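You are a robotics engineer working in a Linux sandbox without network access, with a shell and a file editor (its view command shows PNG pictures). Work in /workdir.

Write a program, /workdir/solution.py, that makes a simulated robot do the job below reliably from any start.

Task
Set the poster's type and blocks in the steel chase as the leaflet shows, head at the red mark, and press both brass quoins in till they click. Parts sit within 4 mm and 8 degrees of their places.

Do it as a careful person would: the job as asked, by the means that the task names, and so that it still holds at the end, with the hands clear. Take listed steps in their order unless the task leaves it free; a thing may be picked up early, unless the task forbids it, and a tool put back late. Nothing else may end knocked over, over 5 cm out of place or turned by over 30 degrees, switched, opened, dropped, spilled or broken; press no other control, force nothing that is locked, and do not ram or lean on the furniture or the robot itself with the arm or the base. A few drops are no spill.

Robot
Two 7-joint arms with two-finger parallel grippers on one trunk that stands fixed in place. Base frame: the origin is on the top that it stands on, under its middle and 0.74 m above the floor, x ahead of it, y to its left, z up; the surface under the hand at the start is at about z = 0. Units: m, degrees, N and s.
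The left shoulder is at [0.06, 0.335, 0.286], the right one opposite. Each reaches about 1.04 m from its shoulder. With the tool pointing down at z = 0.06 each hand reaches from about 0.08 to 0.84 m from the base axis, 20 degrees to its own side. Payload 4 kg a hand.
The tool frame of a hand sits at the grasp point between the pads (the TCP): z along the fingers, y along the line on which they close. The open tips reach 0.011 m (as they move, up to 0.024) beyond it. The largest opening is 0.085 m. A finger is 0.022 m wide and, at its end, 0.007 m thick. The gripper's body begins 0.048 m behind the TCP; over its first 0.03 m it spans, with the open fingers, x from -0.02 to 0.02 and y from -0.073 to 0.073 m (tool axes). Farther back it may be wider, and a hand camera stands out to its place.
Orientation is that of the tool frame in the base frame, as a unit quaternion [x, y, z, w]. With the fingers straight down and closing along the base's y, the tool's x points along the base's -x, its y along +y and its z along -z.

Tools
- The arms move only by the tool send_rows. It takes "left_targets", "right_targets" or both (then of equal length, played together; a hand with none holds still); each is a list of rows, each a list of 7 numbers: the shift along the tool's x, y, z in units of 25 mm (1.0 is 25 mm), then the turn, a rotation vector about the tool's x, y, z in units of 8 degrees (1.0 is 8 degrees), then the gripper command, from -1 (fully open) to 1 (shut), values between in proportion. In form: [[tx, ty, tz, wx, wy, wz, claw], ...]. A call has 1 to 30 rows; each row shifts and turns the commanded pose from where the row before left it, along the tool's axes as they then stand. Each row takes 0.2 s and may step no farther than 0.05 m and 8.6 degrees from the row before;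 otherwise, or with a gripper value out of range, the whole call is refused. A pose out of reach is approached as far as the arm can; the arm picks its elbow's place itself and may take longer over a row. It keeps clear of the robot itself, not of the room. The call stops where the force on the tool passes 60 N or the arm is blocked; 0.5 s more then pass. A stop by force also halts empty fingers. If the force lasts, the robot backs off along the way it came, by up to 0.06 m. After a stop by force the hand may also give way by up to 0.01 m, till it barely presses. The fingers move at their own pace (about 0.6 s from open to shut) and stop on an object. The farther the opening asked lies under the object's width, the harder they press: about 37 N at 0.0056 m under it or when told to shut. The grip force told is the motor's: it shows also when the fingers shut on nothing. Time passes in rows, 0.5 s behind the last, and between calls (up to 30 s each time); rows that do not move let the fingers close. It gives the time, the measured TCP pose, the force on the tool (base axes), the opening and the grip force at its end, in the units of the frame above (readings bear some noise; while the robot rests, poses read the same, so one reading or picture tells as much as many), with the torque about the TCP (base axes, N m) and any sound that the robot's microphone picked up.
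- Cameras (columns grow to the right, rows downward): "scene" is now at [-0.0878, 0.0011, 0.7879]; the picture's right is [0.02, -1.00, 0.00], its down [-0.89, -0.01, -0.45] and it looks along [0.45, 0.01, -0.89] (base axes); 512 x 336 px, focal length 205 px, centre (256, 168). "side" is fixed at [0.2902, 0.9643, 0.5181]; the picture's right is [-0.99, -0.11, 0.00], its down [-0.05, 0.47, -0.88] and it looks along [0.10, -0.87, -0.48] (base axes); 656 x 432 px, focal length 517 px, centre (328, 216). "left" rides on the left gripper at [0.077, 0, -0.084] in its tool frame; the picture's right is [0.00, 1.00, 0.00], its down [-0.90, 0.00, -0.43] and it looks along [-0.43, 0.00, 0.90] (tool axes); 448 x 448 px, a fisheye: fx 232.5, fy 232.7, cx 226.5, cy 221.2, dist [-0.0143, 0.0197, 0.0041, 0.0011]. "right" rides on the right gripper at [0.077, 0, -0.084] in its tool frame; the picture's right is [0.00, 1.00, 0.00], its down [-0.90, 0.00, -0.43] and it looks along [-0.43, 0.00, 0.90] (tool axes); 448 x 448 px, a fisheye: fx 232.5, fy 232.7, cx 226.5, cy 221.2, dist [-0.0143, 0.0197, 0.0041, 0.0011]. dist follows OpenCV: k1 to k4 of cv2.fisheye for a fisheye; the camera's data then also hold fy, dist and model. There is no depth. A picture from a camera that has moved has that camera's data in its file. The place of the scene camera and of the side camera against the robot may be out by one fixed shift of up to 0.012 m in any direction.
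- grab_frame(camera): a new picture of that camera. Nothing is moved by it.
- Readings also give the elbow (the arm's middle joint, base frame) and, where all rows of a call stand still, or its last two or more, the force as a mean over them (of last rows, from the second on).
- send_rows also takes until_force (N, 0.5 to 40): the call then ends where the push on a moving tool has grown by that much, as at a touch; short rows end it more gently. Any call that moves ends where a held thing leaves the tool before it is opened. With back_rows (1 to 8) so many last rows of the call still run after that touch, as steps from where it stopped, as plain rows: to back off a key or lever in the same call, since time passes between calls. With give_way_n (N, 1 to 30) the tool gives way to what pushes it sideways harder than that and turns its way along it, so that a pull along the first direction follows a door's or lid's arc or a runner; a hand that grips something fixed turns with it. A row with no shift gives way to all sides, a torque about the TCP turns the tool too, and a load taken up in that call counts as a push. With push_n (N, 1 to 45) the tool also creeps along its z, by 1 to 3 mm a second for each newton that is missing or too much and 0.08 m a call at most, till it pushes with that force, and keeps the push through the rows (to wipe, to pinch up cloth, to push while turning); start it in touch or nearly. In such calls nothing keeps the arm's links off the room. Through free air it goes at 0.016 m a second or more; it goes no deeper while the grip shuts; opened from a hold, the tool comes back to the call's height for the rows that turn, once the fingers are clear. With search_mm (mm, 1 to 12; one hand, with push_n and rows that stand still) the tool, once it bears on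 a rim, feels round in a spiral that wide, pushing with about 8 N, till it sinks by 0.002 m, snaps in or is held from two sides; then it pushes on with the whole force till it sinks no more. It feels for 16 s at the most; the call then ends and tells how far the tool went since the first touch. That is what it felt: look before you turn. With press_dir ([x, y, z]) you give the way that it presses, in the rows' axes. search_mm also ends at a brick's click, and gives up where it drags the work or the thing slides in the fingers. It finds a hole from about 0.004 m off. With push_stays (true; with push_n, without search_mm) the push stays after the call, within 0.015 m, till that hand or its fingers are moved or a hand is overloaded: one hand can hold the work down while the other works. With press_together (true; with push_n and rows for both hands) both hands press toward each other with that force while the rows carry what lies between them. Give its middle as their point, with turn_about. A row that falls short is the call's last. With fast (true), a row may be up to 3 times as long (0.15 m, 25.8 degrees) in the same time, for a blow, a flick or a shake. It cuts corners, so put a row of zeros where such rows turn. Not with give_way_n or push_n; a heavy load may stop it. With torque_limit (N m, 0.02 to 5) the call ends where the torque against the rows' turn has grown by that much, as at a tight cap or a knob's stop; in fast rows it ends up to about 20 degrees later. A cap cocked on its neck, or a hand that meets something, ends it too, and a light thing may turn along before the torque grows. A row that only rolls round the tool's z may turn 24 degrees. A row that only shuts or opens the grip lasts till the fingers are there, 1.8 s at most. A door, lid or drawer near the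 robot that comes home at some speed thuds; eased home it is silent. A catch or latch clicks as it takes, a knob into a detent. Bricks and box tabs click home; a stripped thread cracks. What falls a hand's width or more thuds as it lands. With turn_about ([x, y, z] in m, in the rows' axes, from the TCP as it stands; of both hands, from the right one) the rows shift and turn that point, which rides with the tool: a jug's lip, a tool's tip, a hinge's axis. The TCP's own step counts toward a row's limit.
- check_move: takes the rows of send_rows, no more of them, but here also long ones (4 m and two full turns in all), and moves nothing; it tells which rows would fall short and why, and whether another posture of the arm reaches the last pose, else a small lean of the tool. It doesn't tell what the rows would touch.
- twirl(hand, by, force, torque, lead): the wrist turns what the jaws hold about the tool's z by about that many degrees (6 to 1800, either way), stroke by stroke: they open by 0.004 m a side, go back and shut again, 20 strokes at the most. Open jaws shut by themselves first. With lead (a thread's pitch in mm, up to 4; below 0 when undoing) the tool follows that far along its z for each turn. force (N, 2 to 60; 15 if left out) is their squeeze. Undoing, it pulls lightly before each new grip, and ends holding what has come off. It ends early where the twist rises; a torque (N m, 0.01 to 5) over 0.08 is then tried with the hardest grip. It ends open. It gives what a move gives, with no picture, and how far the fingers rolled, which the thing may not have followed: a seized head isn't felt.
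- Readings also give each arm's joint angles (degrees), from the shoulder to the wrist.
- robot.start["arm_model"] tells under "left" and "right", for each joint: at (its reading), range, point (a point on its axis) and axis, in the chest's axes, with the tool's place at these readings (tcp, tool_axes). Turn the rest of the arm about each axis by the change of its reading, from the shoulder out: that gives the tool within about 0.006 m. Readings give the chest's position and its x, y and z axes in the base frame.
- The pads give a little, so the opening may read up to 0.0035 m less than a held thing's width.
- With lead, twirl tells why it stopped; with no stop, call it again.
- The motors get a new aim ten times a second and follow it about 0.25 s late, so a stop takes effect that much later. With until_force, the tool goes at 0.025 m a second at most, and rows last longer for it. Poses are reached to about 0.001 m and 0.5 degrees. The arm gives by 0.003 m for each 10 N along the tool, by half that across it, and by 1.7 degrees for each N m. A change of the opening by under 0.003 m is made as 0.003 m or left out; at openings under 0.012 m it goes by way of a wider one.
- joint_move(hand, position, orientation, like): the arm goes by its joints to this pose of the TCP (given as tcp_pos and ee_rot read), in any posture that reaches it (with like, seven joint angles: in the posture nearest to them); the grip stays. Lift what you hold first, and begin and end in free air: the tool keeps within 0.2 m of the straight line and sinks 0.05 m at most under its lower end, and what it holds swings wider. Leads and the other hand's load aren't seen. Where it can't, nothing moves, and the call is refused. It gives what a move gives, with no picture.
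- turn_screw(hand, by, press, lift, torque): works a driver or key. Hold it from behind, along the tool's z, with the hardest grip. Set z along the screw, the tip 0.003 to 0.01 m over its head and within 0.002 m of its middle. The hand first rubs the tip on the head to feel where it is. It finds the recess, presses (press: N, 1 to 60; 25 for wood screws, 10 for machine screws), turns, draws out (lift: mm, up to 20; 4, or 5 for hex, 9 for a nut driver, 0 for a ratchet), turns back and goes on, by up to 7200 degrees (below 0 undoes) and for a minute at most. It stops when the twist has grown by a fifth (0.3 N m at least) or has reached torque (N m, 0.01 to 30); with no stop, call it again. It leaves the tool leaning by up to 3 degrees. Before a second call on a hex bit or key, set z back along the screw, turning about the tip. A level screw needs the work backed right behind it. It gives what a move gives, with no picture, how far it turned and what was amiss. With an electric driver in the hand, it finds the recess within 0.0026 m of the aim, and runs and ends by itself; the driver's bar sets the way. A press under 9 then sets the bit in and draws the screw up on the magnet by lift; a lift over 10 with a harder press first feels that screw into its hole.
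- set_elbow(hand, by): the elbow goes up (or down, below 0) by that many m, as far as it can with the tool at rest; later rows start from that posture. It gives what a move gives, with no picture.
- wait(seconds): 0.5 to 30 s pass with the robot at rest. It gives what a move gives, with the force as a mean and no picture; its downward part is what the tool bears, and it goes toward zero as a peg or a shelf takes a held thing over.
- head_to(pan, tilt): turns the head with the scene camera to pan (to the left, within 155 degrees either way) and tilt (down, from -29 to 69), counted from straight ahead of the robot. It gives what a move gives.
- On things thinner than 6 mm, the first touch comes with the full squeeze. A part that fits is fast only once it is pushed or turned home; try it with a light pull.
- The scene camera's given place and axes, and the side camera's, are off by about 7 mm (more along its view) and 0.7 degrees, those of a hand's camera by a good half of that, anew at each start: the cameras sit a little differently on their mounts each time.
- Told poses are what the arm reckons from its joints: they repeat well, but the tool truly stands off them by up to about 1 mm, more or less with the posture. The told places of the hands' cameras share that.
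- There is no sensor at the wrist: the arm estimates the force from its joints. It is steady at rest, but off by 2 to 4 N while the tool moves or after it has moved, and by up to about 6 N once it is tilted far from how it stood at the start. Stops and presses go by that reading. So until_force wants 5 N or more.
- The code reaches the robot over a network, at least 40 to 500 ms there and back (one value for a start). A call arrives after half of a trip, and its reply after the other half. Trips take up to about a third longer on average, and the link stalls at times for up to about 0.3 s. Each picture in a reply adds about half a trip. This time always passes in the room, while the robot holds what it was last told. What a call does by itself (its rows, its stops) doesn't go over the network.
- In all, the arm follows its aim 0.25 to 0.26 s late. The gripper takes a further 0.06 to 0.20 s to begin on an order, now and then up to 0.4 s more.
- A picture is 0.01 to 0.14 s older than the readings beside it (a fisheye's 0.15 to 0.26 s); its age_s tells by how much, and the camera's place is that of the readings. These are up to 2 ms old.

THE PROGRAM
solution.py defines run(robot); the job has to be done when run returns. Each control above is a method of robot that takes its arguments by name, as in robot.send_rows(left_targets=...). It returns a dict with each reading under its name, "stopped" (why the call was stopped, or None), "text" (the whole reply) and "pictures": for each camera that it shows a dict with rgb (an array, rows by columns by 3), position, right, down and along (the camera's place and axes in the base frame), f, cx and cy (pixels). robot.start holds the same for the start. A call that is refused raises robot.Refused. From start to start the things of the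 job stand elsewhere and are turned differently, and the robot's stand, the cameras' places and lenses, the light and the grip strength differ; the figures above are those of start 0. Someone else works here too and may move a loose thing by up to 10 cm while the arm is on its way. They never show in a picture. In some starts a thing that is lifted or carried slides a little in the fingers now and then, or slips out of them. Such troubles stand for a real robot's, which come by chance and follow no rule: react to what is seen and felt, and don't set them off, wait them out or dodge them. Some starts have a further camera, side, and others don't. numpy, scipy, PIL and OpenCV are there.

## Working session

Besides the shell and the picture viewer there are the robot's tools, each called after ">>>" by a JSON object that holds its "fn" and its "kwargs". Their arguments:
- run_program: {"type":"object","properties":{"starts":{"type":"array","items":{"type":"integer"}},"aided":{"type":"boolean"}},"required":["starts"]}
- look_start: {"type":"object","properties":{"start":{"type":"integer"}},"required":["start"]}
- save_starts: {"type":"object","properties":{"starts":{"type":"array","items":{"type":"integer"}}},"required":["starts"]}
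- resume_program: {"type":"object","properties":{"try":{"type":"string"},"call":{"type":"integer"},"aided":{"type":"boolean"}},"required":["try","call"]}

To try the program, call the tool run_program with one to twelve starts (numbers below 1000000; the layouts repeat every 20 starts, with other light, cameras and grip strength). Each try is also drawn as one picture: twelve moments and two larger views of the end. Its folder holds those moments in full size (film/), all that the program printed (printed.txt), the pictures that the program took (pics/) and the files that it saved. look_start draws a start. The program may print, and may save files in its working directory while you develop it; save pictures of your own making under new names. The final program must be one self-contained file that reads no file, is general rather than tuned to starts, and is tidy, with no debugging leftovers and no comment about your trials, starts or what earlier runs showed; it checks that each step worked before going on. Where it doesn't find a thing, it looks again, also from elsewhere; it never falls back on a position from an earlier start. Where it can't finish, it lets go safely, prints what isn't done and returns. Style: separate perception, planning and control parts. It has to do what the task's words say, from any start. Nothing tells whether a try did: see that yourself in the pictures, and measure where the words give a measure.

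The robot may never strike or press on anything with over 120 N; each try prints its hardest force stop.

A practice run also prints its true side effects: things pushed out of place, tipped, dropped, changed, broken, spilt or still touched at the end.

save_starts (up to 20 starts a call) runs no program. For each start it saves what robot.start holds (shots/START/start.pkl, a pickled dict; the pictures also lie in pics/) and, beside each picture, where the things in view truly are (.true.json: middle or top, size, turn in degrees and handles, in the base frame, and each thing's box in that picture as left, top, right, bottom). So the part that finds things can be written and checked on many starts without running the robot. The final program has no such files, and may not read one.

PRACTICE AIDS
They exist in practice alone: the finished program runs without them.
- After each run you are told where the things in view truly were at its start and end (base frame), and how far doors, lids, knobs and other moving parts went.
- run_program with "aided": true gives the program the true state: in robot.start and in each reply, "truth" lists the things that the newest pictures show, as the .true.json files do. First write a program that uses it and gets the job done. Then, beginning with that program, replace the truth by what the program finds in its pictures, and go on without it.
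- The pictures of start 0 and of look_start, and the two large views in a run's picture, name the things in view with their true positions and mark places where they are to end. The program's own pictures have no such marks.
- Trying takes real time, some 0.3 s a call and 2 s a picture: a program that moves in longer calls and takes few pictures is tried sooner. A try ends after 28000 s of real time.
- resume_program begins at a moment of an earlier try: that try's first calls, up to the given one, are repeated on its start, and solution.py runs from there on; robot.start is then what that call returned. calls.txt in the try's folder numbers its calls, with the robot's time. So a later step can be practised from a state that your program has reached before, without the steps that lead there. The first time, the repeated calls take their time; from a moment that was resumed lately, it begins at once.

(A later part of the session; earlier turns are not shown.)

```bash
cd /workdir && cat src/d_find.py src/e_arm.py
```

```text
# ---- Finding the parts ----

# Each material's shades as a line through (red over green, green over blue, brightness), all as
# logarithms and with the board's wood rendered as WOOD.
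WOOD = np.array([200, 168, 118], np.float32)
PALETTE = {
    TABLE: [(-0.04, 0.11, -0.8), (-0.04, 0.12, -0.2)],
    PALE: [(0.18, 0.37, -0.6), (0.16, 0.33, 0.1), (0.02, 0.25, 0.28)],
    BROWN: [(0.27, 0.35, -0.5), (0.31, 0.5, -0.2), (0.39, 0.64, -1.1), (0.28, 0.48, -1.3), (0.25, 0.33, -1.9)],
    INK: [(0.06, 0.04, -0.85), (0.12, 0.1, -1.5), (0.05, 0.04, -2.3), (-0.02, 0.05, -1.3)],
    BLUE: [(-0.08, -0.11, -1.2), (-0.05, -0.1, 0.1), (-0.21, -0.33, -0.55), (-0.25, -0.33, -1.6)],
    GREEN: [(-0.17, 0.17, -0.9), (-0.13, 0.15, 0.15), (-0.35, 0.31, -0.5), (-0.39, 0.28, -1.5)],
    BRASS: [(-0.04, 0.3, 0.38), (0.06, 0.52, 0.35), (0.22, 0.8, 0.1), (0.27, 0.88, -0.6), (0.35, 1.1, -1.2)]}
SHADE_SPREAD = np.array([0.035, 0.06, 0.25], np.float32)

# A part and how well it was seen (up to 1); zero marks one that is only expected to lie there.
Sighting = namedtuple("Sighting", "quality shape frame")
CREDIBLE, SURE = 0.64, 0.74


def materials(view):
    """For each pixel, how likely it shows each material of the palette."""
    light = cv2.GaussianBlur(view.image, (0, 0), 0.6) * WOOD / view.camera.wood + 10
    red, green, blue = np.moveaxis(np.log(light / (WOOD[1] + 10)), -1, 0)
    shades = np.stack([red - green, green - blue, green], axis=-1) / SHADE_SPREAD
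    square, likely = (shades ** 2).sum(2), []
    for line in PALETTE.values():
        line, nearest = np.array(line, np.float32) / SHADE_SPREAD, np.inf
        for start, way in zip(line, np.diff(line, axis=0)):
            along = shades @ way - start @ way
            share = np.clip(along / (way @ way), 0, 1)
            nearest = np.minimum(nearest, start @ start - shades @ (2 * start) + share * (share * (way @ way) - 2 * along))
        likely.append(np.exp(-np.minimum(square + nearest, 60) / 2))
    likely = np.stack(likely, axis=-1) / (sum(likely) + 0.004)[..., None]
    glare = np.clip((view.image[..., :2].min(2) - 218) / 16, 0, 0.9)
    likely[..., [PALE, BRASS]] = np.maximum(likely[..., [PALE, BRASS]], glare[..., None])
    return likely


def edge_field(image, blur):
    """Thin edges, smoothed to a height of one, as complex numbers whose angle is twice their direction."""
    smooth = cv2.GaussianBlur(image, (0, 0), 0.8)
    level = 4 * (cv2.blur(smooth.mean(2), (5, 5)) + 25)
    across, down = (cv2.Sobel(smooth, cv2.CV_32F, *order) / level[..., None] for order in ((1, 0), (0, 1)))
    doubled = -((across + 1j * down) ** 2).sum(2)
    thin = cv2.Canny((2000 * across).astype(np.int16), (2000 * down).astype(np.int16), 30, 30, L2gradient=True) > 0
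    field = thin * np.clip((np.sqrt(np.abs(doubled)) - 0.035) / 0.06, 0, 1) * doubled / (np.abs(doubled) + 1e-9)
    return (ndimage.gaussian_filter(field, blur) * 2.4 * blur).astype(np.complex64)


def picture_edges(view):
    return edge_field(view.image, 1.5)


def likeness(shape, frames, views):
    """For each pose, how well the pictures show the shape's materials and its edges there (0 to 1 each)."""
    (points, normals, material, area), edges = shape.surface(), shape.edges(6)
    everything = np.vstack([points, edges.points, edges.points + edges.along]).T.astype(np.float32)
    first, second = len(points), len(points) + len(edges.points)
    sums = np.zeros((4, len(frames)))
    for view in views:
        seen = (inverse(view.frame) @ frames).astype(np.float32)
        columns, rows = view.lens(*(seen[:, :3, :3] @ everything + seen[:, :3, 3:]).transpose(1, 0, 2))
        height, width = view.open.shape
        cells = (np.clip(rows[:, :second] + 0.5, 0, height - 1).astype(int) * width
                 + np.clip(columns[:, :second] + 0.5, 0, width - 1).astype(int))
        shown = view.open.take(cells) / np.linalg.norm(seen[:, :3, 3], axis=1, keepdims=True)
        toward = unit(-np.einsum("kij,ki->kj", seen[:, :3, :3], seen[:, :3, 3]))
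        weight = np.maximum(toward @ normals.T - 0.15, 0) * area * shown[:, :first]
        agreement = materials(view).take(cells[:, :first] * len(PALETTE) + material)
        faces = (toward @ edges.face.T > 0).astype(int) + (toward @ edges.other_face.T > 0)
        visible = (faces + edges.outer > 1) * shown[:, first:]
        course = columns[:, second:] - columns[:, first:second] - 1j * (rows[:, second:] - rows[:, first:second])
        support = (picture_edges(view).take(cells[:, first:]) * course ** 2).real / (np.abs(course) ** 2 + 1e-6)
        sums += [each.sum(1) for each in (weight * agreement, visible * support, weight, visible)]
    return sums[:2] / (sums[2:] + 1e-3)


def settled(shape, frames, ground):
    """The poses raised or lowered until the shape's lowest corner is at the given height."""
    frames = frames.copy()
    frames[..., 2, 3] = ground - (frames[..., 2, :3] @ shape.bulk.points().reshape(-1, 3).T).min(-1)
    return frames


def climb(shape, frames, views):
    """Improves on the best of the poses by ever smaller random changes."""
    random = np.random.default_rng(0)
    spread = np.array([2.5, 2.5, 3, *(np.minimum(7, 170 / np.hypot(*np.delete(shape.half, i))) for i in range(3))])
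    for scale in (1, 1, 0.7, 0.5, 0.35):
        steps = random.normal(size=(14, len(frames), 6)) * spread * scale
        changes = np.tile(np.eye(4), (15, len(frames), 1, 1))
        changes[1:, :, :3, 3] = steps[..., :3]
        changes[1:, :, :3, :3] = Rotation.from_rotvec(
            steps[..., 3:].reshape(-1, 3), degrees=True).as_matrix().reshape(14, -1, 3, 3)
        frames = (frames @ changes).reshape(-1, 4, 4)
        frames = frames[np.argsort(-likeness(shape, frames, views).sum(0))[:5]]
    return frames[0]


def figure_match(shape, frame, views):
    """How well the dark parts of the top follow the shape's figure, from -1 to 1."""
    points, normals, _, _ = shape.surface()
    points = points[(normals[:, 2] > 0) & (np.abs(points[:, :2]) < 0.85 * shape.half[:2]).all(1)]
    shade, inked = [0, 0.1], [1, 0]
    for view in views:
        pixels = view.project(apply(frame, points))
        shown = view.shows(pixels)
        if shown.any() and unit(view.eye - frame[:3, 3]) @ frame[:3, 2] > 0.3:
            red = np.log(np.maximum(view.sample(pixels[None])[0, shown, 0], 5))
            shade += list(red.mean() - red)
            inked += list(shape.inked(points[shown]))
    return np.corrcoef(shade, inked)[0, 1]


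def examine(shape, guess, views, others, slack=(3, 3, 3, 6, 6, 6)):
    """Fits the shape near the guess and rates the fit from 0 to 1."""
    frame = fit_edges(shape, guess, views, slack, others)
    support, count = edge_support(shape, frame, views, others)
    quality = math.sqrt(support * min(count / 40, 1) * likeness(shape, frame[None], views)[0, 0])
    if shape.figure and not shape.relief:
        frame = max(frame, frame @ turn(180 * Z), key=lambda way: figure_match(shape, way, views))
    if shape.figure:
        quality *= 0.6 + 0.5 * min(figure_match(shape, frame, views) if frame[2, 2] > 0.5 else 0.5, 0.8)
    return Sighting(quality, shape, frame)


def find_again(part, views, others, slack):
    """The part about where it was, lying as it did."""
    middle, spins = part.frame[:3, 3], np.linspace(-1, 1, 5) * min(7, 300 / max(part.shape.half))
    frames = np.array([shift(*middle + (x, y, 0)) @ turn(spin * Z) @ shift(*-middle) @ part.frame
                       for x, y, spin in itertools.product(range(-8, 9, 2), range(-8, 9, 2), spins)])
    guesses = part.frame, frames[likeness(part.shape, frames, views).sum(0).argmax()]
    return max((examine(part.shape, guess, views, others, slack) for guess in guesses), key=lambda each: each.quality)


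def find_in_hand(shape, hold, view):
    """How the part sits between the fingers, where it may have slid or swung; None if it is not made out."""
    flat = np.abs(hold[:3, 1]) > 0.7
    slack = np.concatenate([np.where(flat, 0.5, 1.5), np.where(flat, 3, 0.3)])
    steps = itertools.product(range(-8, 9, 2), range(-4, 11, 2), range(-30, 31, 3))
    frames = np.array([view.tool @ shift(x, 0, z + 16) @ turn(pitch * Y) @ shift(z=-16) @ inverse(hold)
                       for x, z, pitch in steps])
    guesses = [view.tool @ inverse(hold), *frames[np.argsort(-likeness(shape, frames, [view]).sum(0))[:3]]]
    fits = [fit_edges(shape, guess, [view], slack) for guess in guesses]
    supports = np.array([edge_support(shape, fit, [view])[0] for fit in fits]) + (0.02, 0, 0, 0)
    return inverse(fits[supports.argmax()]) @ view.tool if supports.max() > 0.55 else None


def best_views(views, point, count=4):
    """The nearest views that show the point and what lies round it."""
    ring = point + 18 * np.array([X, Y, -X, -Y])
    showing = [view for view in views if view.shows(view.project(ring)).sum() > 2]
    showing.sort(key=lambda view: np.linalg.norm(view.eye - point))
    return [view for view in showing[:count] if np.linalg.norm(view.eye - point) < 460]


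def identify(shapes, guess, views, others, ground):
    """Sightings of those of the shapes that might lie about where the guess is, in any posture."""
    lattice, sightings = np.linspace(-6, 6, 4), []
    for rarity in range(3):
        tries = []
        for shape in shapes:
            yaws = (-5, 0, 5) if shape.is_stick else range(0, 360, 15)
            places = np.array([guess @ shift(x, y) @ turn(yaw * Z) for x in lattice for y in lattice for yaw in yaws])
            for posture in shape.postures[rarity]:
                frames = settled(shape, places @ posture, ground)
                scores = likeness(shape, frames, views).sum(0)
                tries.append((scores.max(), shape, frames[np.argsort(-scores)[:8]]))
        for _, shape, frames in sorted(tries, key=lambda each: -each[0])[:4]:
            quality, _, frame = examine(shape, climb(shape, frames, views), views, others)
            afloat = abs(frame[2, 3] - settled(shape, frame, ground)[2, 3])
            sightings.append(Sighting(quality * np.interp(afloat, (9, 20), (1, 0.6)), shape, frame))
        if max(sighting.quality for sighting in sightings) > (SURE if not shapes[0].is_quoin or rarity else 1):
            break
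    return sightings


class Plan:
    """Several pictures merged into a map of what shows at one height over the table."""

    CELL = 2

    def __init__(self, views, height):
        self.grid = table_grid(self.CELL, height)
        self.materials = self.edges = self.weight = 0
        for view in views:
            pixels = view.project(self.grid).astype(np.float32)
            steepness = (view.eye[2] - height) / np.linalg.norm(view.eye - self.grid, axis=2)
            weight = (view.shows(pixels) * (steepness > 0.5) * steepness ** 4).astype(np.float32)
            self.materials += weight[..., None] * cv2.remap(materials(view), pixels, None, cv2.INTER_NEAREST)
            self.edges += weight * edge_field(view.sample(pixels), 1.0)
            self.weight += weight
        self.materials /= self.weight[..., None] + 0.02
        self.edges /= self.weight + 0.02

    def cells(self, points):
        return np.round((points[..., :2] - self.grid[0, 0, :2]) / self.CELL).astype(np.int32)

    def at(self, layer, points):
        cells = np.clip(self.cells(points), 0, np.array(layer.shape) - 1)
        return layer[cells[..., 0], cells[..., 1]]

    def covered(self, boxes, margin):
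        mask = np.zeros(self.weight.shape, np.uint8)
        for corners in Boxes(boxes.frames, boxes.halves + margin).points():
            cv2.fillConvexPoly(mask, cv2.convexHull(self.cells(corners)[:, ::-1]), 1)
        return mask > 0

    def rectangles(self, half, kinds, allowed, known):
        """Poses of free-lying rectangles of the given materials, the most convincing first."""
        reach = int(np.hypot(*half) / self.CELL) + 14
        x, y = self.CELL * np.mgrid[-reach:reach + 1, -reach:reach + 1]
        stuff = np.minimum(self.materials[..., kinds].sum(2), 4 * cv2.blur(self.materials[..., kinds[0]], (11, 11)))
        if PALE not in kinds:
            disc = cv2.getStructuringElement(cv2.MORPH_ELLIPSE, (min(half) + 18,) * 2)
            too_large = cv2.erode(np.uint8(cv2.blur(stuff, (7, 7)) > 0.35), disc)
            allowed = allowed & (cv2.dilate(too_large, disc, iterations=2) == 0)
        ground = np.maximum(self.materials[..., [TABLE, PALE]].sum(2), self.covered(known, 6))
        yaws, scores = np.arange(0, 180, min(15, 260 / max(half))), []
        for yaw in np.radians(yaws):
            local = (x + 1j * y) * np.exp(-1j * yaw)
            beyond = np.abs(local.real) - half[0], np.abs(local.imag) - half[1]
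            inside, ring = np.maximum(*beyond) < 0, np.abs(np.maximum(*beyond) - 17) < 3
            ends, sides = (np.maximum(1 - np.abs(a) / self.CELL, 0) * (b < 0) for a, b in (beyond, beyond[::-1]))
            course = (self.edges * np.complex64(np.exp(2j * yaw))).real.copy()
            outlined = np.maximum(cv2.filter2D(course, -1, (ends - sides) / (ends + sides).sum()), 0)
            free = np.clip(2.5 * cv2.filter2D(ground, -1, ring / ring.sum()) - 1, 0, 1)
            scores.append(free * cv2.filter2D(stuff, -1, inside / inside.sum()) * (outlined + 0.3 * (PALE not in kinds)))
        best = np.max(scores, axis=0) * allowed
        peaks = np.argwhere((best == ndimage.maximum_filter(best, 11)) & (best > 0.12))
        peaks = sorted(map(tuple, peaks), key=lambda peak: -best[peak])
        return [shift(*self.grid[peak]) @ turn(yaws[np.argmax([score[peak] for score in scores])] * Z)
                for peak in peaks[:60]]


# Shapes that look alike from above, with the half size and materials of what shows.
FAMILIES = [((FISH,), (36, 27), [BLUE]), ((FERN,), (36, 27), [GREEN]),
            ((T, N, I, R, P, E, L, A, S, STAR), (13, 20), [BROWN, INK]), ((QUOIN,), (22, 9), [BRASS]),
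            ((LONG_STICK,), (79, 7), [PALE]), ((SHORT_STICK,), (7, 27), [PALE]), ((FISH, FERN), (32, 14), [BROWN])]


def find_parts(wanted, views, known, near=None, ground=4.0):
    """Sightings of the wanted shapes, clear of the known boxes and, if given, near a point."""
    plan, wanted, found = Plan(views, ground + 17), list(wanted), []
    allowed = True if near is None else level_distance(plan.grid, near) < 150
    for family, half, kinds in FAMILIES:
        shapes = [shape for shape in family if shape in wanted]
        if not shapes:
            continue
        sightings, misses, standing = [], 0, known.only(known.halves[:, 2] > 3)
        count, taken = sum(shape in family for shape in wanted), plan.covered(standing, 0) & (ground < 12)
        for guess in plan.rectangles(half, kinds, allowed & ~taken, known):
            nearest = best_views(views, guess[:3, 3])
            if count and misses < 5 and len(nearest) > 1 and not taken[tuple(plan.cells(guess[:3, 3]))]:
                here = identify(shapes, guess, nearest, known, ground)
                best = max(here, key=lambda sighting: sighting.quality)
                sightings += here
                count, misses = count - (best.quality > SURE), misses + (best.quality < CREDIBLE)
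                taken |= plan.covered(best.shape.solid.at(best.frame), 2) & (best.quality > CREDIBLE)
        for sighting in sorted(sightings, key=lambda each: -each.quality):
            body = sighting.shape.solid.at(sighting.frame)
            if sighting.quality > CREDIBLE and sighting.shape in wanted and body.gap(known) > -3:
                wanted.remove(sighting.shape)
                found.append(sighting)
                known = Boxes.joined([known, body])
    return found


# ---- What is known of the bench ----

ROBOT_POSTS = Boxes.spanning(((-70, 70), (-70, 70), (0, 800)), ((5, 115), (280, 390), (0, 340)),
                             ((5, 115), (-390, -280), (0, 340)))
TABLE_TOP = Boxes.spanning(((-500, 1500), (-1500, 1500), (-100, 0)))


def find_board(plan, chase):
    """The pose and half size of the board that the chase lies on."""
    pale = (plan.materials[..., PALE] > 0.5) | plan.covered(CHASE.solid.at(chase), 12)
    patches, _ = ndimage.label(ndimage.binary_opening(ndimage.binary_fill_holes(pale), np.ones((27, 27))))
    wood = plan.grid[patches == patches[tuple(plan.cells(chase[:3, 3]))]]
    middle, _, yaw = cv2.minAreaRect(wood[:, :2].astype(np.float32))
    board = shift(*middle) @ turn((yaw + 90 * round((heading(chase[:3, 0]) - yaw) / 90)) * Z)
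    return board, np.abs(apply(inverse(board), wood)).max(0)[:2]


def find_leaflet(plan, far_edge):
    """The leaflet as a slab that leans back behind the board's far edge."""
    along = np.arange(-420, 420, 2.0)
    covers_table = plan.at(plan.materials[..., TABLE], apply(far_edge, along[:, None] * X + 45 * Y)) < 0.7
    runs, _ = ndimage.label(ndimage.binary_closing(covers_table, np.ones(9)))
    longest = along[runs == np.argmax(np.bincount(runs, covers_table))]
    return Boxes.spanning(((longest[0] - 5, longest[-1] + 5), (0, 150), (0, 330))).at(
        far_edge @ shift(0, 12) @ turn(-30 * X))


class Bench:
    """The chase, the parts and whatever else is in the way, as last seen."""

    def __init__(self, chase, views):
        self.chase, self.loose, self.placed = chase, [], {}
        self.plan = Plan(views, BOARD_TOP)
        self.board, self.board_half = find_board(self.plan, chase)
        x, y = self.board_half
        standing = Boxes.joined([ROBOT_POSTS, find_leaflet(self.plan, self.board @ shift(0, y)),
                                 Boxes.spanning(((-x, x), (-y, y), (-50, BOARD_TOP))).at(self.board)])
        self.fixtures = Boxes.joined([TABLE_TOP, standing])
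        self.explained = ((self.plan.materials[..., TABLE] > 0.7) | self.plan.covered(standing, 15)
                          | (self.plan.grid[..., 0] < 100))
        self.clutter = None

    def add(self, parts):
        """Takes note of loose parts; what remains unexplained on the table counts as clutter."""
        self.loose += map(self.grounded, parts)
        self.explained |= self.plan.covered(self.things(), 15)
        clutter = cv2.morphologyEx(np.uint8(~self.explained), cv2.MORPH_OPEN, np.ones((15, 15)))
        clutter = cv2.morphologyEx(clutter, cv2.MORPH_CLOSE, np.ones((41, 41))) > 0
        self.clutter = Plan.CELL * (ndimage.distance_transform_edt(clutter) - ndimage.distance_transform_edt(~clutter))

    def forget(self, *parts):
        gone = set(map(id, parts))
        self.loose = [part for part in self.loose if id(part) not in gone]
        self.placed = {slot: part for slot, part in self.placed.items() if id(part) not in gone}

    def place(self, part, slot):
        self.forget(part)
        self.placed[slot] = part

    def unplace(self, slot):
        self.loose.append(self.placed.pop(slot))
        return self.loose[-1]

    def doubt_last_line(self):
        """Marks the parts of the latest line as unseen, so that they are looked at again."""
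        last = max((slot.line for slot in self.placed), default=None)
        self.placed.update({slot: part._replace(quality=0) for slot, part in self.placed.items() if slot.line == last})

    def missing(self):
        """The shapes of the forme that are not known to lie anywhere."""
        shapes = sum(LEAFLET, [])
        for part in [*self.loose, *self.placed.values()]:
            shapes.remove(part.shape)
        return shapes

    def ground_under(self, part, margin):
        """The heights of table, board or chase floor under the part and that far round it."""
        body = part.shape.solid.at(part.frame)
        points = Boxes(body.frames, body.halves + margin).points(5)
        on_board, in_chase = ((np.abs(apply(inverse(frame), points))[..., :2] < half).all(-1)
                              for frame, half in ((self.board, self.board_half), (self.chase, CHASE.outer)))
        return np.where(in_chase, self.chase[2, 3], BOARD_TOP * on_board)

    def over_chase(self, part):
        return self.ground_under(part, -3).max() > BOARD_TOP

    def grounded(self, part):
        """The part laid flat on even ground, if it is seen to lie nearly so."""
        ground, up, body = self.ground_under(part, 3), part.frame[2, :3], part.shape.solid
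        flat = settled(part.shape, part.frame @ turn(swing(unit(up.round()), up)), ground.max())
        change = np.abs(body.at(flat).points() - body.at(part.frame).points()).max()
        return part._replace(frame=flat) if np.ptp(ground) == 0 and np.abs(up).max() > 0.9 and change < 5 else part

    def follow_chase(self, views, held=None, guess=None):
        """Fits the chase afresh and moves what is placed in it along; returns whether it was found."""
        others = [body for body in (self.things() if guess is None else None, held) if body is not None]
        others, best = Boxes.joined(others) if others else None, (0.5, None)
        for x, y in itertools.product((0, -2.5, 2.5), repeat=2):
            start = (self.chase if guess is None else guess) @ shift(x, y)
            frame = fit_edges(CHASE, start, views, (2, 2, 0.02, 0.002, 0.002, 1), others, (3, 2, 1.5))
            support = edge_support(CHASE, frame, views, others)[0] - 0.04 * bool(x or y)
            best = (support, frame) if support > best[0] else best
            if support > 0.9:
                break
        if best[1] is not None:
            moved, self.chase = best[1] @ inverse(self.chase), best[1]
            self.placed = {slot: part._replace(frame=moved @ part.frame) for slot, part in self.placed.items()}
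        return best[1] is not None

    def recheck(self, part, views):
        """Fits the part afresh and returns it as a loose one, or forgets it if it is not about where it was."""
        self.forget(part)
        upward = np.abs(part.frame[2, :3]) > 0.7
        slack = np.concatenate([np.where(upward, 0.3, 3), np.where(upward, 6, 0.5)])
        again = find_again(part, views, self.things(), slack)
        if len(views) > 1:
            again = self.grounded(examine(part.shape, again.frame, views, self.things()))
            again = examine(part.shape, again.frame, views, self.things(), slack)
        if again.quality < CREDIBLE:
            return None
        self.loose.append(again)
        return again

    def things(self, without=None):
        """The chase and the parts as boxes."""
        parts = [part for part in [*self.loose, *self.placed.values()] if part is not without]
        return Boxes.joined([CHASE.bulk.at(self.chase)] + [part.shape.bulk.at(part.frame) for part in parts])

    def obstacles(self, without=None):
        return Boxes.joined([self.things(without), self.fixtures])

    def depth_in_clutter(self, points):
        """How far each point lies within the ground plan of things of unknown height."""
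        return self.plan.at(self.clutter, points)


# ======================================================================================
# Planning
# ======================================================================================

DOWN = turn(180 * Y)
ROW_LENGTH, ROW_TURN = 36.0, 7.5


def tool_pose(place, yaw, lean=(0, 0, 0)):
    """The tool pointing down, turned about the vertical and then leant by a level rotation vector."""
    return shift(*place) @ turn(lean) @ turn(yaw * Z) @ DOWN


def yaw_and_lean(tool):
    lean = swing(-Z, tool[:3, 2])
    return heading(-(turn(-lean) @ tool)[:3, 0]), lean


def straight(start, end, step=ROW_LENGTH, angle=ROW_TURN):
    """Evenly spaced poses after start, up to end."""
    between = offset(start, end)
    count = max(1, math.ceil(max(np.linalg.norm(between[:3]) / step, np.linalg.norm(between[3:]) / angle)))
    return [nudged(start, between * (i + 1) / count) for i in range(count)]


class Reach:
    """What one arm can do with its elbow up."""

    ROLL_LIMIT = 165

    def __init__(self, model, chest):
        points = apply(chest, 1000 * np.array(model["point"] + [model["tcp"]]))
        self.shoulder = points[1]
        self.upper, self.fore, self.hand = (np.linalg.norm(points[i + 2] - points[i]) for i in (1, 3, 5))
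        self.roll_sign = np.sign(np.dot(model["axis"][6], model["tool_axes"][2]))
        self.nearest, self.farthest = self._span(model["range"][3][1] - 3), self._span(model["range"][3][0] + 22)

    def _span(self, bend):
        return math.sqrt(self.upper ** 2 + self.fore ** 2 + 2 * self.upper * self.fore * math.cos(math.radians(bend)))

    def wrist(self, tool):
        return tool[:3, 3] - self.hand * tool[:3, 2]

    def elbow(self, tool):
        way = self.wrist(tool) - self.shoulder
        span = np.linalg.norm(way)
        along = (span ** 2 + self.upper ** 2 - self.fore ** 2) / (2 * span)
        upward = unit(Z - way * way[2] / span ** 2)
        return self.shoulder + along * way / span + math.sqrt(max(self.upper ** 2 - along ** 2, 0)) * upward

    def roll(self, tool):
        """The last joint's turn about the tool's z; zero with the camera away from the elbow."""
        return -heading((self.wrist(tool) - self.elbow(tool)) @ tool[:3, :3])

    def strain(self, point):
        """A cost for working at a point that is awkwardly near or far."""
        return (max(abs(level_distance(point, self.shoulder) - 400) - 50, 0) / 30) ** 2

    def allows(self, tool):
        wrist = self.wrist(tool)
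        if not self.nearest <= np.linalg.norm(wrist - self.shoulder) <= self.farthest:
            return False
        forearm = unit(wrist - self.elbow(tool))
        bend = swing(forearm, tool[:3, 2])
        downward = bend @ unit(np.cross(Z, wrist - self.shoulder))
        return 10 < np.linalg.norm(bend) < 108 and downward > 5 and abs(self.roll(tool)) < self.ROLL_LIMIT

    def sweep(self, start, end, roll, turning=(0, 1)):
        """Poses from start to end that keep off the shoulder and turn the way the last joint can.

        `roll` is that joint's turn at the start, `turning` the stretch of the way over which the tool turns."""
        (yaw, lean), (end_yaw, end_lean) = yaw_and_lean(start), yaw_and_lean(end)
        bearing = heading(self.wrist(end) - self.shoulder) - heading(self.wrist(start) - self.shoulder)
        expected = wrapped(bearing) - (self.roll(end) - roll)
        spin = expected + wrapped(end_yaw - yaw - expected)
        shares, poses = np.linspace(0, 1, 25), [start]
        for share, turned in zip(shares[1:], np.interp(shares[1:], turning, (0, 1))):
            tool = tool_pose(start[:3, 3] + share * (end[:3, 3] - start[:3, 3]), yaw + turned * spin,
                             lean + turned * (end_lean - lean))
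            way = self.wrist(tool) - self.shoulder
            lacking = math.sqrt(max(self.nearest ** 2 - way[2] ** 2, 0)) - np.linalg.norm(way[:2])
            poses.append(shift(*max(lacking, 0) * unit(way[:2])) @ tool)
        steps = np.array([apart(a, b) for a, b in zip(poses, poses[1:])]) / (ROW_LENGTH, ROW_TURN)
        done = np.concatenate([[0], np.cumsum(steps.max(1) + 1e-6)])
        marks = np.interp(np.linspace(0, done[-1], math.ceil(done[-1]) + 1)[1:-1], done, range(len(poses)))
        return [nudged(poses[int(mark)], mark % 1 * offset(poses[int(mark)], poses[int(mark) + 1]))
                for mark in marks] + [end]
```

```bash
cd /workdir && cat src/f_plan.py src/g_ctl.py
```

```text
# ---- Where each part goes ----

# A part's place in the chase when all is pushed up to the head and to the left. `beside` is the
# height of what stands left of it; a part that `closes` its line has to enter a tight gap.
Slot = namedtuple("Slot", "shape line place beside closes")


def lay_out():
    slots, y = [], CHASE.inner[1]
    for number, line in enumerate(LEAFLET):
        x, beside = -CHASE.inner[0], CHASE.rim
        for index, shape in enumerate(line):
            width, length, height = shape.half
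            if shape.is_quoin:
                place = np.mean(CHASE.quoin_marks[index][:2]), (y - CHASE.inner[1]) / 2, height
            else:
                place = x + width, y - length, height
            slots.append(Slot(shape, number, place, beside, index == len(line) - 1 and not shape.is_quoin))
            x, beside = x + 2 * width, 2 * height
        y -= 2 * line[0].half[1]
    return slots


SLOTS = lay_out()


def is_upright(part):
    return part.frame[2, 2] > 0.75


def equal_poses(part):
    return [part.frame, part.frame @ turn(180 * Z)] if part.shape.reversible else [part.frame]


def misfit(part, slot, chase):
    """The vector of six by which the part is off the slot."""
    return min((offset(chase @ shift(*slot.place), frame) for frame in equal_poses(part)),
               key=lambda error: np.linalg.norm(error[3:]))


def lies_near(error):
    """Whether a part with this misfit lies flat in the chase, a push or two from its slot."""
    return (np.abs(error - (4, -40, 0, 0, 0, 0)) < (7, 43, 3, 5, 5, 12)).all()


def is_home(error, pushed):
    """Whether the part sits tight, or well within its tolerance where further pushes have not helped."""
    return (np.abs(error[[0, 1, 5]]) < np.array([2.2, 1.2, 2]) + min(0.6 * max(pushed - 1, 0), 1.8)).all()


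def levelled(shape, frame):
    """The pose without any slope that is too slight to tell from none."""
    up = frame[2, :3] * (np.abs(frame[2, :3]) * np.maximum(shape.half, 12) > 1.0)
    return frame @ turn(swing(unit(up), frame[2, :3]))


def near_foot(slot, short=-12):
    """Whether a finger behind the part, that far short of its slot, would stand over the chase's rim."""
    return slot.place[1] + short - slot.shape.half[1] < 22 - CHASE.inner[1]


def farthest_back(slot):
    """How far short of its slot a part may be set down."""
    return 0 if slot.shape.is_quoin else min(slot.place[1] - slot.shape.half[1] + CHASE.inner[1] - 3, 26)


# ---- Choosing grips and ways ----

# `hold` is the tool's pose in the frame of the part, which lies at `frame`; `goal` is where the part
# is put down to be taken afresh, or None if it goes into the chase.
Move = namedtuple("Move", "cost arm part frame hold width opening goal")
HOVER, CARRY_HEIGHT, SIDE_ROOM, LET_GO = 45.0, 50.0, 3.0, 5.0
QUARTER_TURNS = [pose(rotation) for rotation in Rotation.create_group("O").as_matrix().round()]


def hold_at(tip, width, spin=0, pitch=0):
    """The tool's pose with the finger tips, that far apart, round the given point."""
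    return shift(*tip) @ turn(pitch * Y) @ turn(spin * Z) @ DOWN @ shift(z=-tip_reach(width))


def pad_offset(shape):
    """How far right of the part's middle a finger has to be to pass the neighbour on the left."""
    return max(PAD_HALF_WIDTH + 2 - shape.half[0], 0)


def seating_holds(slot):
    """Holds from head to foot that keep the pads clear of the part's neighbours, each with its cost."""
    (_, right), (_, head), (_, top) = slot.shape.spans[-1]
    aside, height = pad_offset(slot.shape), top - (7.5 if slot.shape.is_quoin else 10)
    if near_foot(slot) or (slot.closes and aside):
        height = max(height, CHASE.rim + 1.5 - slot.shape.half[2] - 6 * slot.shape.is_stick)
    for spin, pitch in itertools.product((0, 180), (0,) if right < 16 else (0, -14, 14)):
        yield abs(pitch) / 2, hold_at((aside, 0, height + abs(pitch) / 12), 2 * head, spin, pitch), 2 * head


@functools.lru_cache(maxsize=None)
def staging_holds(shape, up, sign, tipping):
    """Holds that carry a part as it lies, with one of its axes up, or tip it a quarter turn toward upright."""
    holds = []
    for axes in QUARTER_TURNS:
        (width, length, height), face = np.abs(shape.half @ axes[:3, :3]), axes[2, :3]
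        if axes[up, 2] * sign <= 0 or 2 * length > WIDE_OPEN - 8 or (face[1] and shape.is_quoin):
            continue
        if tipping:
            slants = [(side, side * pitch, 0) for side in (-1, 1) for pitch in (35, 45, 55)
                      if side == face[0] or face[2] < 0]
        else:
            slants = [(0, pitch, 0) for pitch in (0, -15, 15, -30, 30, -42, 42)]
            slants += [(0, 0, -14), (0, 0, 14), (-1, 0, 0), (1, 0, 0)]
        for (side, pitch, askew), depth in itertools.product(slants, (11, 6)):
            lean = math.radians(abs(pitch))
            z = max(height - depth, PAD_HALF_WIDTH * math.sin(lean) + 2.2 - height)
            x = max(width - depth, PAD_HALF_WIDTH * math.cos(lean) + 2.2 - width) if tipping else 5 + width / 4
            hold = axes @ turn(askew * X) @ hold_at((side * x, 0, z), 2 * length, 0, pitch)
            posture = turn(-90 * side * tipping * Y) @ inverse(axes)
            if hand_body(2 * length + 10).at(settled(shape, posture, 0) @ hold).points()[..., 2].min() > 0.4:
                cost = abs(pitch) / 10 + abs(askew) + 11 - depth + 6 * abs(side) * (not tipping)
                holds.append((cost, hold, 2 * length, posture))
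    return holds


class Planner:
    """Chooses grips, resting places and ways that keep clear of what is known."""

    def __init__(self, arms):
        self.arms, self.bench, self.tried = arms, None, []

    def room(self, body, obstacles):
        """The gap round a body; clutter counts as a steep heap."""
        points = body.points(3)
        heap = np.minimum(1.9 * self.bench.depth_in_clutter(points) + 25, 290)
        return min(body.gap(obstacles, 12), (points[..., 2] - heap).min())

    def risk(self, arm, tool, openings, obstacles):
        """The cost of having the hand at this pose, or infinity where it cannot be."""
        if not (arm.reach.allows(tool) and arm.reach.allows(tool @ shift(z=-HOVER))):
            return math.inf
        bodies = [hand_body(opening).at(tool) for opening in openings]
        room = min(self.room(body, obstacles) for body in bodies)
        if room < 1:
            return math.inf
        points = bodies[0].points(3)
        over_clutter = ((self.bench.depth_in_clutter(points) > -15) & (points[..., 2] < 170)).any()
        stretch = np.linalg.norm(arm.reach.wrist(tool) - arm.reach.shoulder)
        return 6 / room + 40 * over_clutter + (arm.reach.roll(tool) / 85) ** 4 + (stretch / 470) ** 4

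    def grasp(self, arm, part, frame, hold, width, obstacles, cost):
        """The move that comes round the part with the fingers well apart or, failing that, only just."""
        cost += 20 * sum(move.arm is arm and max(apart(move.frame @ move.hold, frame @ hold)) < 8 for move in self.tried)
        for opening, dearer in ((min(width + 15, WIDE_OPEN), 0), (width + 8, 5)):
            risk = self.risk(arm, frame @ hold, (opening, width), obstacles)
            if risk < math.inf:
                return [Move(cost + dearer + risk + 3 * arm.parked, arm, part, frame, hold, width, opening, None)]
        return []

    def seaters(self, slot):
        """The arms that can bring a part to the slot, each with a cost, a hold and that hold's width."""
        seat = self.bench.chase @ shift(*slot.place)
        for arm, (cost, hold, width) in itertools.product(self.arms, seating_holds(slot)):
            if all(arm.reach.allows(seat @ shift(0, -back) @ hold) for back in (0, farthest_back(slot))):
                yield arm, cost + (arm.reach.roll(seat @ hold) / 85) ** 4, hold, width

    def seating_moves(self, part, slot, obstacles):
        """Grasps of an upright part with which it can go straight into the chase."""
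        seat = self.bench.chase @ shift(*slot.place)
        for (arm, cost, hold, width), frame in itertools.product(self.seaters(slot), equal_poses(part)):
            effort = cost + np.sum(np.divide(apart(frame, seat), (100, 60)))
            yield from self.grasp(arm, part, levelled(part.shape, frame), hold, width, obstacles, effort)

    def handiest(self, tools):
        """The arm that best gets to these poses, and the poses, turned half round if that suits it."""
        options = [(arm, [tool @ turn(spin * Z) for tool in tools]) for arm in self.arms for spin in (0, 180)]
        return min(options, key=lambda each: (not all(map(each[0].reach.allows, each[1])), each[0].parked,
                                              apart(each[0].aim, each[1][0])[1]))

    def staging_grasps(self, part, arms, obstacles, tipping):
        """Grasps for putting the part down elsewhere, each with the posture that it then has."""
        frame = levelled(part.shape, part.frame)
        up = np.argmax(np.abs(frame[2, :3]))
        for cost, hold, width, posture in staging_holds(part.shape, up, np.sign(frame[2, up]), tipping):
            for arm in arms:
                for move in self.grasp(arm, part, frame, hold, width, obstacles, cost):
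                    yield move, posture

    def outlook(self, part, slot, arm, obstacles):
        """The cost of the best grasp that would take the part on from where it lies."""
        if is_upright(part):
            return min((move.cost for move in self.seating_moves(part, slot, obstacles)), default=math.inf)
        return 42 + min((move.cost for move, _ in self.staging_grasps(part, [arm], obstacles, True)), default=math.inf)

    def resting_spots(self, part, slot, arm):
        """The points on the board that are roomy and easy to reach, each with its cost."""
        things, radius = self.bench.things(part), np.hypot(*part.shape.half[:2])
        x, y = self.bench.board_half - radius - 8
        spots, next_arms = [], {seater[0] for seater in self.seaters(slot)} or {arm}
        for spot in apply(self.bench.board, [(a, b, BOARD_TOP) for a in np.linspace(-x, x, 29) for b in np.linspace(-y, y, 9)]):
            room = Boxes(shift(*spot)[None], np.array([[0, 0, 60]])).gap(things, radius + 45) - radius
            if room > 5:
                strain = (arm.reach.strain(spot) + min(other.reach.strain(spot) for other in next_arms)) / 2
                ways = np.linalg.norm(spot - part.frame[:3, 3]) + np.linalg.norm(spot - self.bench.chase[:3, 3])
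                spots.append((120 / room + strain + ways / 120, spot))
        return sorted(spots, key=lambda each: each[0])[:24:2]

    def with_goal(self, move, posture, slot, spots):
        """The move completed by the best place and turn for putting the part down in this posture."""
        part, obstacles, options = move.part, self.bench.obstacles(move.part), []
        for (cost, spot), yaw in itertools.product(spots, range(0, 360, 24)):
            goal = settled(part.shape, shift(*spot) @ turn(yaw * Z) @ posture, BOARD_TOP + 0.6)
            cost += self.risk(move.arm, goal @ move.hold, (move.width + 10,), obstacles)
            if cost < math.inf:
                options.append((cost + apart(move.frame @ move.hold, goal @ move.hold)[1] / 60, goal))
        best = move._replace(cost=math.inf)
        for cost, goal in sorted(options, key=lambda each: each[0])[:60]:
            if move.cost + cost + (8 if goal[2, 2] > 0.8 else 55) < best.cost:
                cost += move.cost + self.outlook(part._replace(frame=goal), slot, move.arm, obstacles)
                best = move._replace(cost=cost, goal=goal) if cost < best.cost else best
        return best

    def staging_moves(self, part, slot, tipping):
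        """Moves that put the part down on a free spot where it can be taken better."""
        spots = {arm: self.resting_spots(part, slot, arm) for arm in self.arms}
        grasps = self.staging_grasps(part, self.arms, self.bench.obstacles(part), tipping)
        for move, posture in sorted(grasps, key=lambda each: each[0].cost)[:12]:
            move = self.with_goal(move, posture, slot, spots[move.arm])
            if move.cost < math.inf:
                yield move

    def next_move(self, parts, slot, wanted=True):
        """Straight into the chase if one of the parts allows it with ease, otherwise by way of a free spot."""
        moves = [move for part in filter(is_upright, parts) if wanted
                 for move in self.seating_moves(part, slot, self.bench.obstacles(part))]
        for tipping, part in itertools.product((True, False), parts):
            if not any(move.cost < (30 if move.goal is None else 60) for move in moves):
                moves += itertools.islice(self.staging_moves(part, slot, tipping), 3)
        return min(moves, key=lambda move: move.cost, default=None)

    def drag(self, part):
        """For a part that no grip fits: the arm, and the way for shut fingers on its top to draw it clear."""
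        things, obstacles, body = self.bench.things(part), self.bench.obstacles(part), part.shape.bulk.at(part.frame)
        standing = things.only(things.halves[:, 2] > 3)
        ways = [shift(*apply(turn(angle * Z), 22 * X)) for angle in range(0, 360, 15)]
        way = max(ways, key=lambda each: body.at(each).gap(standing)
                  + 3 * min(body.at(shift(*each[:3, 3] / 3)).gap(standing), 0))
        top, options = shift(*part.frame[:2, 3], body.points()[..., 2].max()), []
        for arm, yaw, pitch in itertools.product(self.arms, range(0, 360, 30), (0, -25, 25)):
            start = top @ turn(yaw * Z) @ hold_at((0, 0, abs(pitch) / 5), 0, 0, pitch)
            risks = (self.risk(arm, shift(z=2) @ tool, (0,), obstacles) for tool in (start, way @ start))
            options.append((abs(pitch) + sum(risks), arm, start, way @ start))
        cost, *best = min(options, key=lambda each: each[0])
        return best if cost < math.inf else None

    def release_point(self, slot, hold, width):
        """How far short of its slot, and how high, the fingers have room to let the part go; None if nowhere."""
        earlier = [each.shape.bulk.at(shift(*each.place) @ shift(-1.5)) for each in SLOTS[:SLOTS.index(slot)]]
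        obstacles, seat = Boxes.joined([CHASE.bulk] + earlier), shift(*slot.place)
        farthest = farthest_back(slot)
        body = Boxes.joined([hand_body(width), hand_body(width + LET_GO)]).at(hold)
        for lift in np.arange(0.6, 1 if slot.shape.is_quoin else 9):
            for back in np.linspace(min(farthest, 11), farthest, 9):
                if body.at(seat @ shift(0, -back, lift)).gap(obstacles, 3) > 0.5:
                    return min(back + 1, farthest), lift
        return None

    def pushes(self, part, slot):
        """Start and end poses of the shut fingers for each push that brings the part home; None without room."""
        error, (width, length, height) = misfit(part, slot, self.bench.chase), part.shape.half
        seat, skew = self.bench.chase @ shift(*slot.place), abs(math.sin(math.radians(error[5])))
        tip = max(height - 4, CHASE.rim + 0.5 - height if near_foot(slot, error[1]) else -height)
        margin, strokes = 3.5 + PAD_HALF_WIDTH * skew, []
        if error[0] > 2.2 and not slot.closes:
            reach = width + PAD_HALF_WIDTH
            strokes.append([(error[0] + reach + margin, error[1], tip), (reach, error[1], tip)])
        aside, reach = pad_offset(part.shape), length + PAD_THICKNESS
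        strokes.append([(aside, error[1] - reach - margin, tip), (aside, 0.6 - reach, tip)])
        strokes = [[seat @ hold_at(point, 0) for point in stroke] for stroke in strokes]
        things = self.bench.things(part)
        return strokes if all(hand_body(0).at(start).gap(things, 3) > -1 for start, _ in strokes) else None

    def ways(self, arm, end, load=None):
        """Clear paths for the tool: up to carrying height, across, and down again."""
        body = hand_body(arm.asked_opening if load is None else round(arm.opening))
        body = body if load is None else Boxes.joined([body, load])
        obstacles = self.bench.obstacles() if self.bench else None
        for height, turning in itertools.product(CARRY_HEIGHT + np.array([0, 50, 130, 220]), ((0, 1), (0.6, 1), (0, 0.4))):
            first, last = (shift(z=max(height - body.at(tool).points()[..., 2].min(), 0)) @ tool for tool in (arm.aim, end))
            across = arm.reach.sweep(first, last, arm.roll, turning)
            if not self.bench or all(self.room(body.at(tool), obstacles) > 4 for tool in across[:-1]):
                yield straight(arm.aim, first) + across + straight(last, end)

    def viewpoints(self, arm, point, height, roll):
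        """Tool poses that put the camera over the point, those nearest the given wrist roll first."""
        poses = []
        outward = unit((point - arm.reach.shoulder) * (1, 1, 0))
        for farther, yaw in itertools.product((0, 50, 100), range(0, 360, 15)):
            tool = tool_pose((0, 0, 0), yaw)
            tool = shift(*(point[0], point[1], height) + farther * outward - apply(tool, CAMERA_PLACE)) @ tool
            if arm.reach.allows(tool):
                poses.append((abs(arm.reach.roll(tool) - roll) + 3 * farther, tool))
        for _, tool in sorted(poses, key=lambda each: each[0]):
            if not self.bench or self.room(hand_body(WIDE_OPEN).at(tool), self.bench.fixtures) > 10:
                yield tool


def entry(slot, back, lift, room=SIDE_ROOM, trial=0):
    """The part's poses, from its slot, on the way in: down, then left against its neighbour.

    A part that closes a line finds its neighbour with the left end lowered while the right end
    is still above the rim, and only then sinks. A quoin goes down the middle of its gap."""
    if slot.shape.is_quoin:
        aside = (0, -0.9, 0.9)[trial]
        return [shift(0, aside, 19), shift(0, aside, 8), shift(0, -0.5, 4)]
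    if not slot.closes:
        return [shift(room, -back, 27), shift(room, -back, lift + 0.5), shift(-0.3, -back, lift)]
    right, firmer = CHASE.rim + 4.5, -0.7 * trial
    left = min(slot.beside - 4.5, right)
    middle, slope = (left + right) / 2, turn(-Y * math.degrees((right - left) / (2 * slot.shape.half[0])))
    sloping = [shift(x, -back, z) @ slope for x, z in ((room, 27), (room, middle), (firmer - 0.5, middle))]
    return sloping + [shift(firmer - 0.2, -back, max(min(left, 8), lift)), shift(firmer + 0.4, -back, lift)]


# ======================================================================================
# Control
# ======================================================================================


class Setback(Exception):
    """A step did not work out; the job goes on from what is then seen."""


class Rig:
    """The robot with its two arms, and its latest readings."""

    def __init__(self, robot):
        self.robot, self.reading = robot, robot.start
        chest = pose(np.array(robot.start["chest axes"]).T, 1000 * np.array(robot.start["chest position"]))
        self.arms = [Arm(self, side, Reach(robot.start["arm_model"][side], chest)) for side in ("left", "right")]
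        self.head, self.clicked = Camera(), False

    def call(self, control, **arguments):
        try:
            reply = getattr(self.robot, control)(**arguments)
        except self.robot.Refused as refusal:
            raise Setback(f"{control} was refused: {refusal}") from refusal
        if "left_tcp_pos" in reply:
            self.reading = reply
        self.clicked |= any(sound in str(reply.get("heard")) for sound in ("snap", "click"))
        return reply

    def limbs(self, looking=None):
        """The robot's links as rods (start, end, radius), without the hand that looks."""
        rods = [((0, 0, 0), (0, 0, 300), 65)]
        for arm in self.arms:
            shoulder, wrist = arm.reach.shoulder, arm.reach.wrist(arm.tool)
            rods += [(shoulder * (1, 1, 0), shoulder, 52), (shoulder, arm.elbow, 62), (arm.elbow, wrist, 56)]
            if arm is not looking:
                rods.append((wrist, arm.tool[:3, 3], 85))
        return rods

    def head_view(self):
        return View(self.call("grab_frame", camera="scene")["pictures"]["scene"], self.head, self.limbs())


class Arm:
    """One arm with its gripper and camera. Its `aim` is the commanded pose, from which rows go on."""

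    def __init__(self, rig, side, reach):
        self.rig, self.side, self.reach = rig, side, reach
        self.camera = Camera()
        self.aim, self.asked_opening, self.parked = self.tool, WIDE_OPEN, False

    def read(self, name):
        return np.array(self.rig.reading[f"{self.side}_{name}"], float)

    @property
    def tool(self):
        return pose(Rotation.from_quat(self.read("ee_rot")).as_matrix(), 1000 * self.read("tcp_pos"))

    @property
    def elbow(self):
        return 1000 * self.read("elbow")

    @property
    def opening(self):
        return 1000 * float(self.read("grip_width"))

    @property
    def roll(self):
        return self.reach.roll_sign * self.read("joint angles")[6]

    @property
    def holding(self):
        return self.asked_opening == 0 and self.opening > 4

    def rows(self, poses):
        claw = float(np.clip(1 - 2 * self.asked_opening / WIDE_OPEN, -1, 1))
        steps = [offset(a, b) / (25, 25, 25, 8, 8, 8) for a, b in zip([self.aim] + poses, poses)]
        return {f"{self.side}_targets": [step.tolist() + [claw] for step in steps]}

    def can_follow(self, poses):
        chosen = np.unique(np.linspace(0, len(poses) - 1, 30).round().astype(int))
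        return "fall short" not in self.rig.call("check_move", **self.rows([poses[i] for i in chosen]))["text"]

    def follow(self, poses, **options):
        """Moves through the poses; returns why it stopped early, or None."""
        for chosen in np.array_split(np.array(poses), math.ceil(len(poses) / 28)):
            rows = self.rows(straight(self.aim, chosen[0], 48, 8.4) + list(chosen[1:]))
            reply = self.rig.call("send_rows", **rows, **options)
            distance, angle = apart(self.tool, chosen[-1])
            if reply["stopped"] or distance > 6 or angle > 4:
                self.aim = self.tool
                return reply["stopped"] or "the arm fell short"
            self.aim = nudged(chosen[-1], 0.3 * offset(chosen[-1], self.tool))
        return None

    def must_follow(self, poses):
        stopped = self.follow(poses)
        if stopped:
            raise Setback(stopped)

    def move_to(self, end, step=ROW_LENGTH):
        self.must_follow(straight(self.aim, end, step))

    def creep(self, corners):
        """Moves slowly from pose to pose until something resists; returns why it stopped, or None."""
        poses = [each for a, b in zip([self.aim] + corners, corners) for each in straight(a, b, 4, 1.5) + [b]]
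        return self.follow(poses, until_force=10)

    def press(self, force, way=()):
        """Pushes along the fingers, on the spot or all along a way, and eases off again."""
        for push, poses in ((force, [self.aim] * 6 + list(way)), (1, [self.aim] * 6)):
            self.rig.call("send_rows", **self.rows(poses), push_n=push)
        self.aim = self.tool

    def grip(self, opening):
        self.asked_opening = opening
        self.follow([self.aim])

    def raise_elbow(self):
        sag = self.reach.elbow(self.tool) - self.elbow
        if np.linalg.norm(sag) > 140 and self.tool[2, 3] > 55:
            self.rig.call("set_elbow", hand=self.side, by=sag[2] / 1000)

    def view(self):
        picture = self.rig.call("grab_frame", camera=self.side)["pictures"][self.side]
        return View(picture, self.camera, self.rig.limbs(self), self.tool, self.opening)
```

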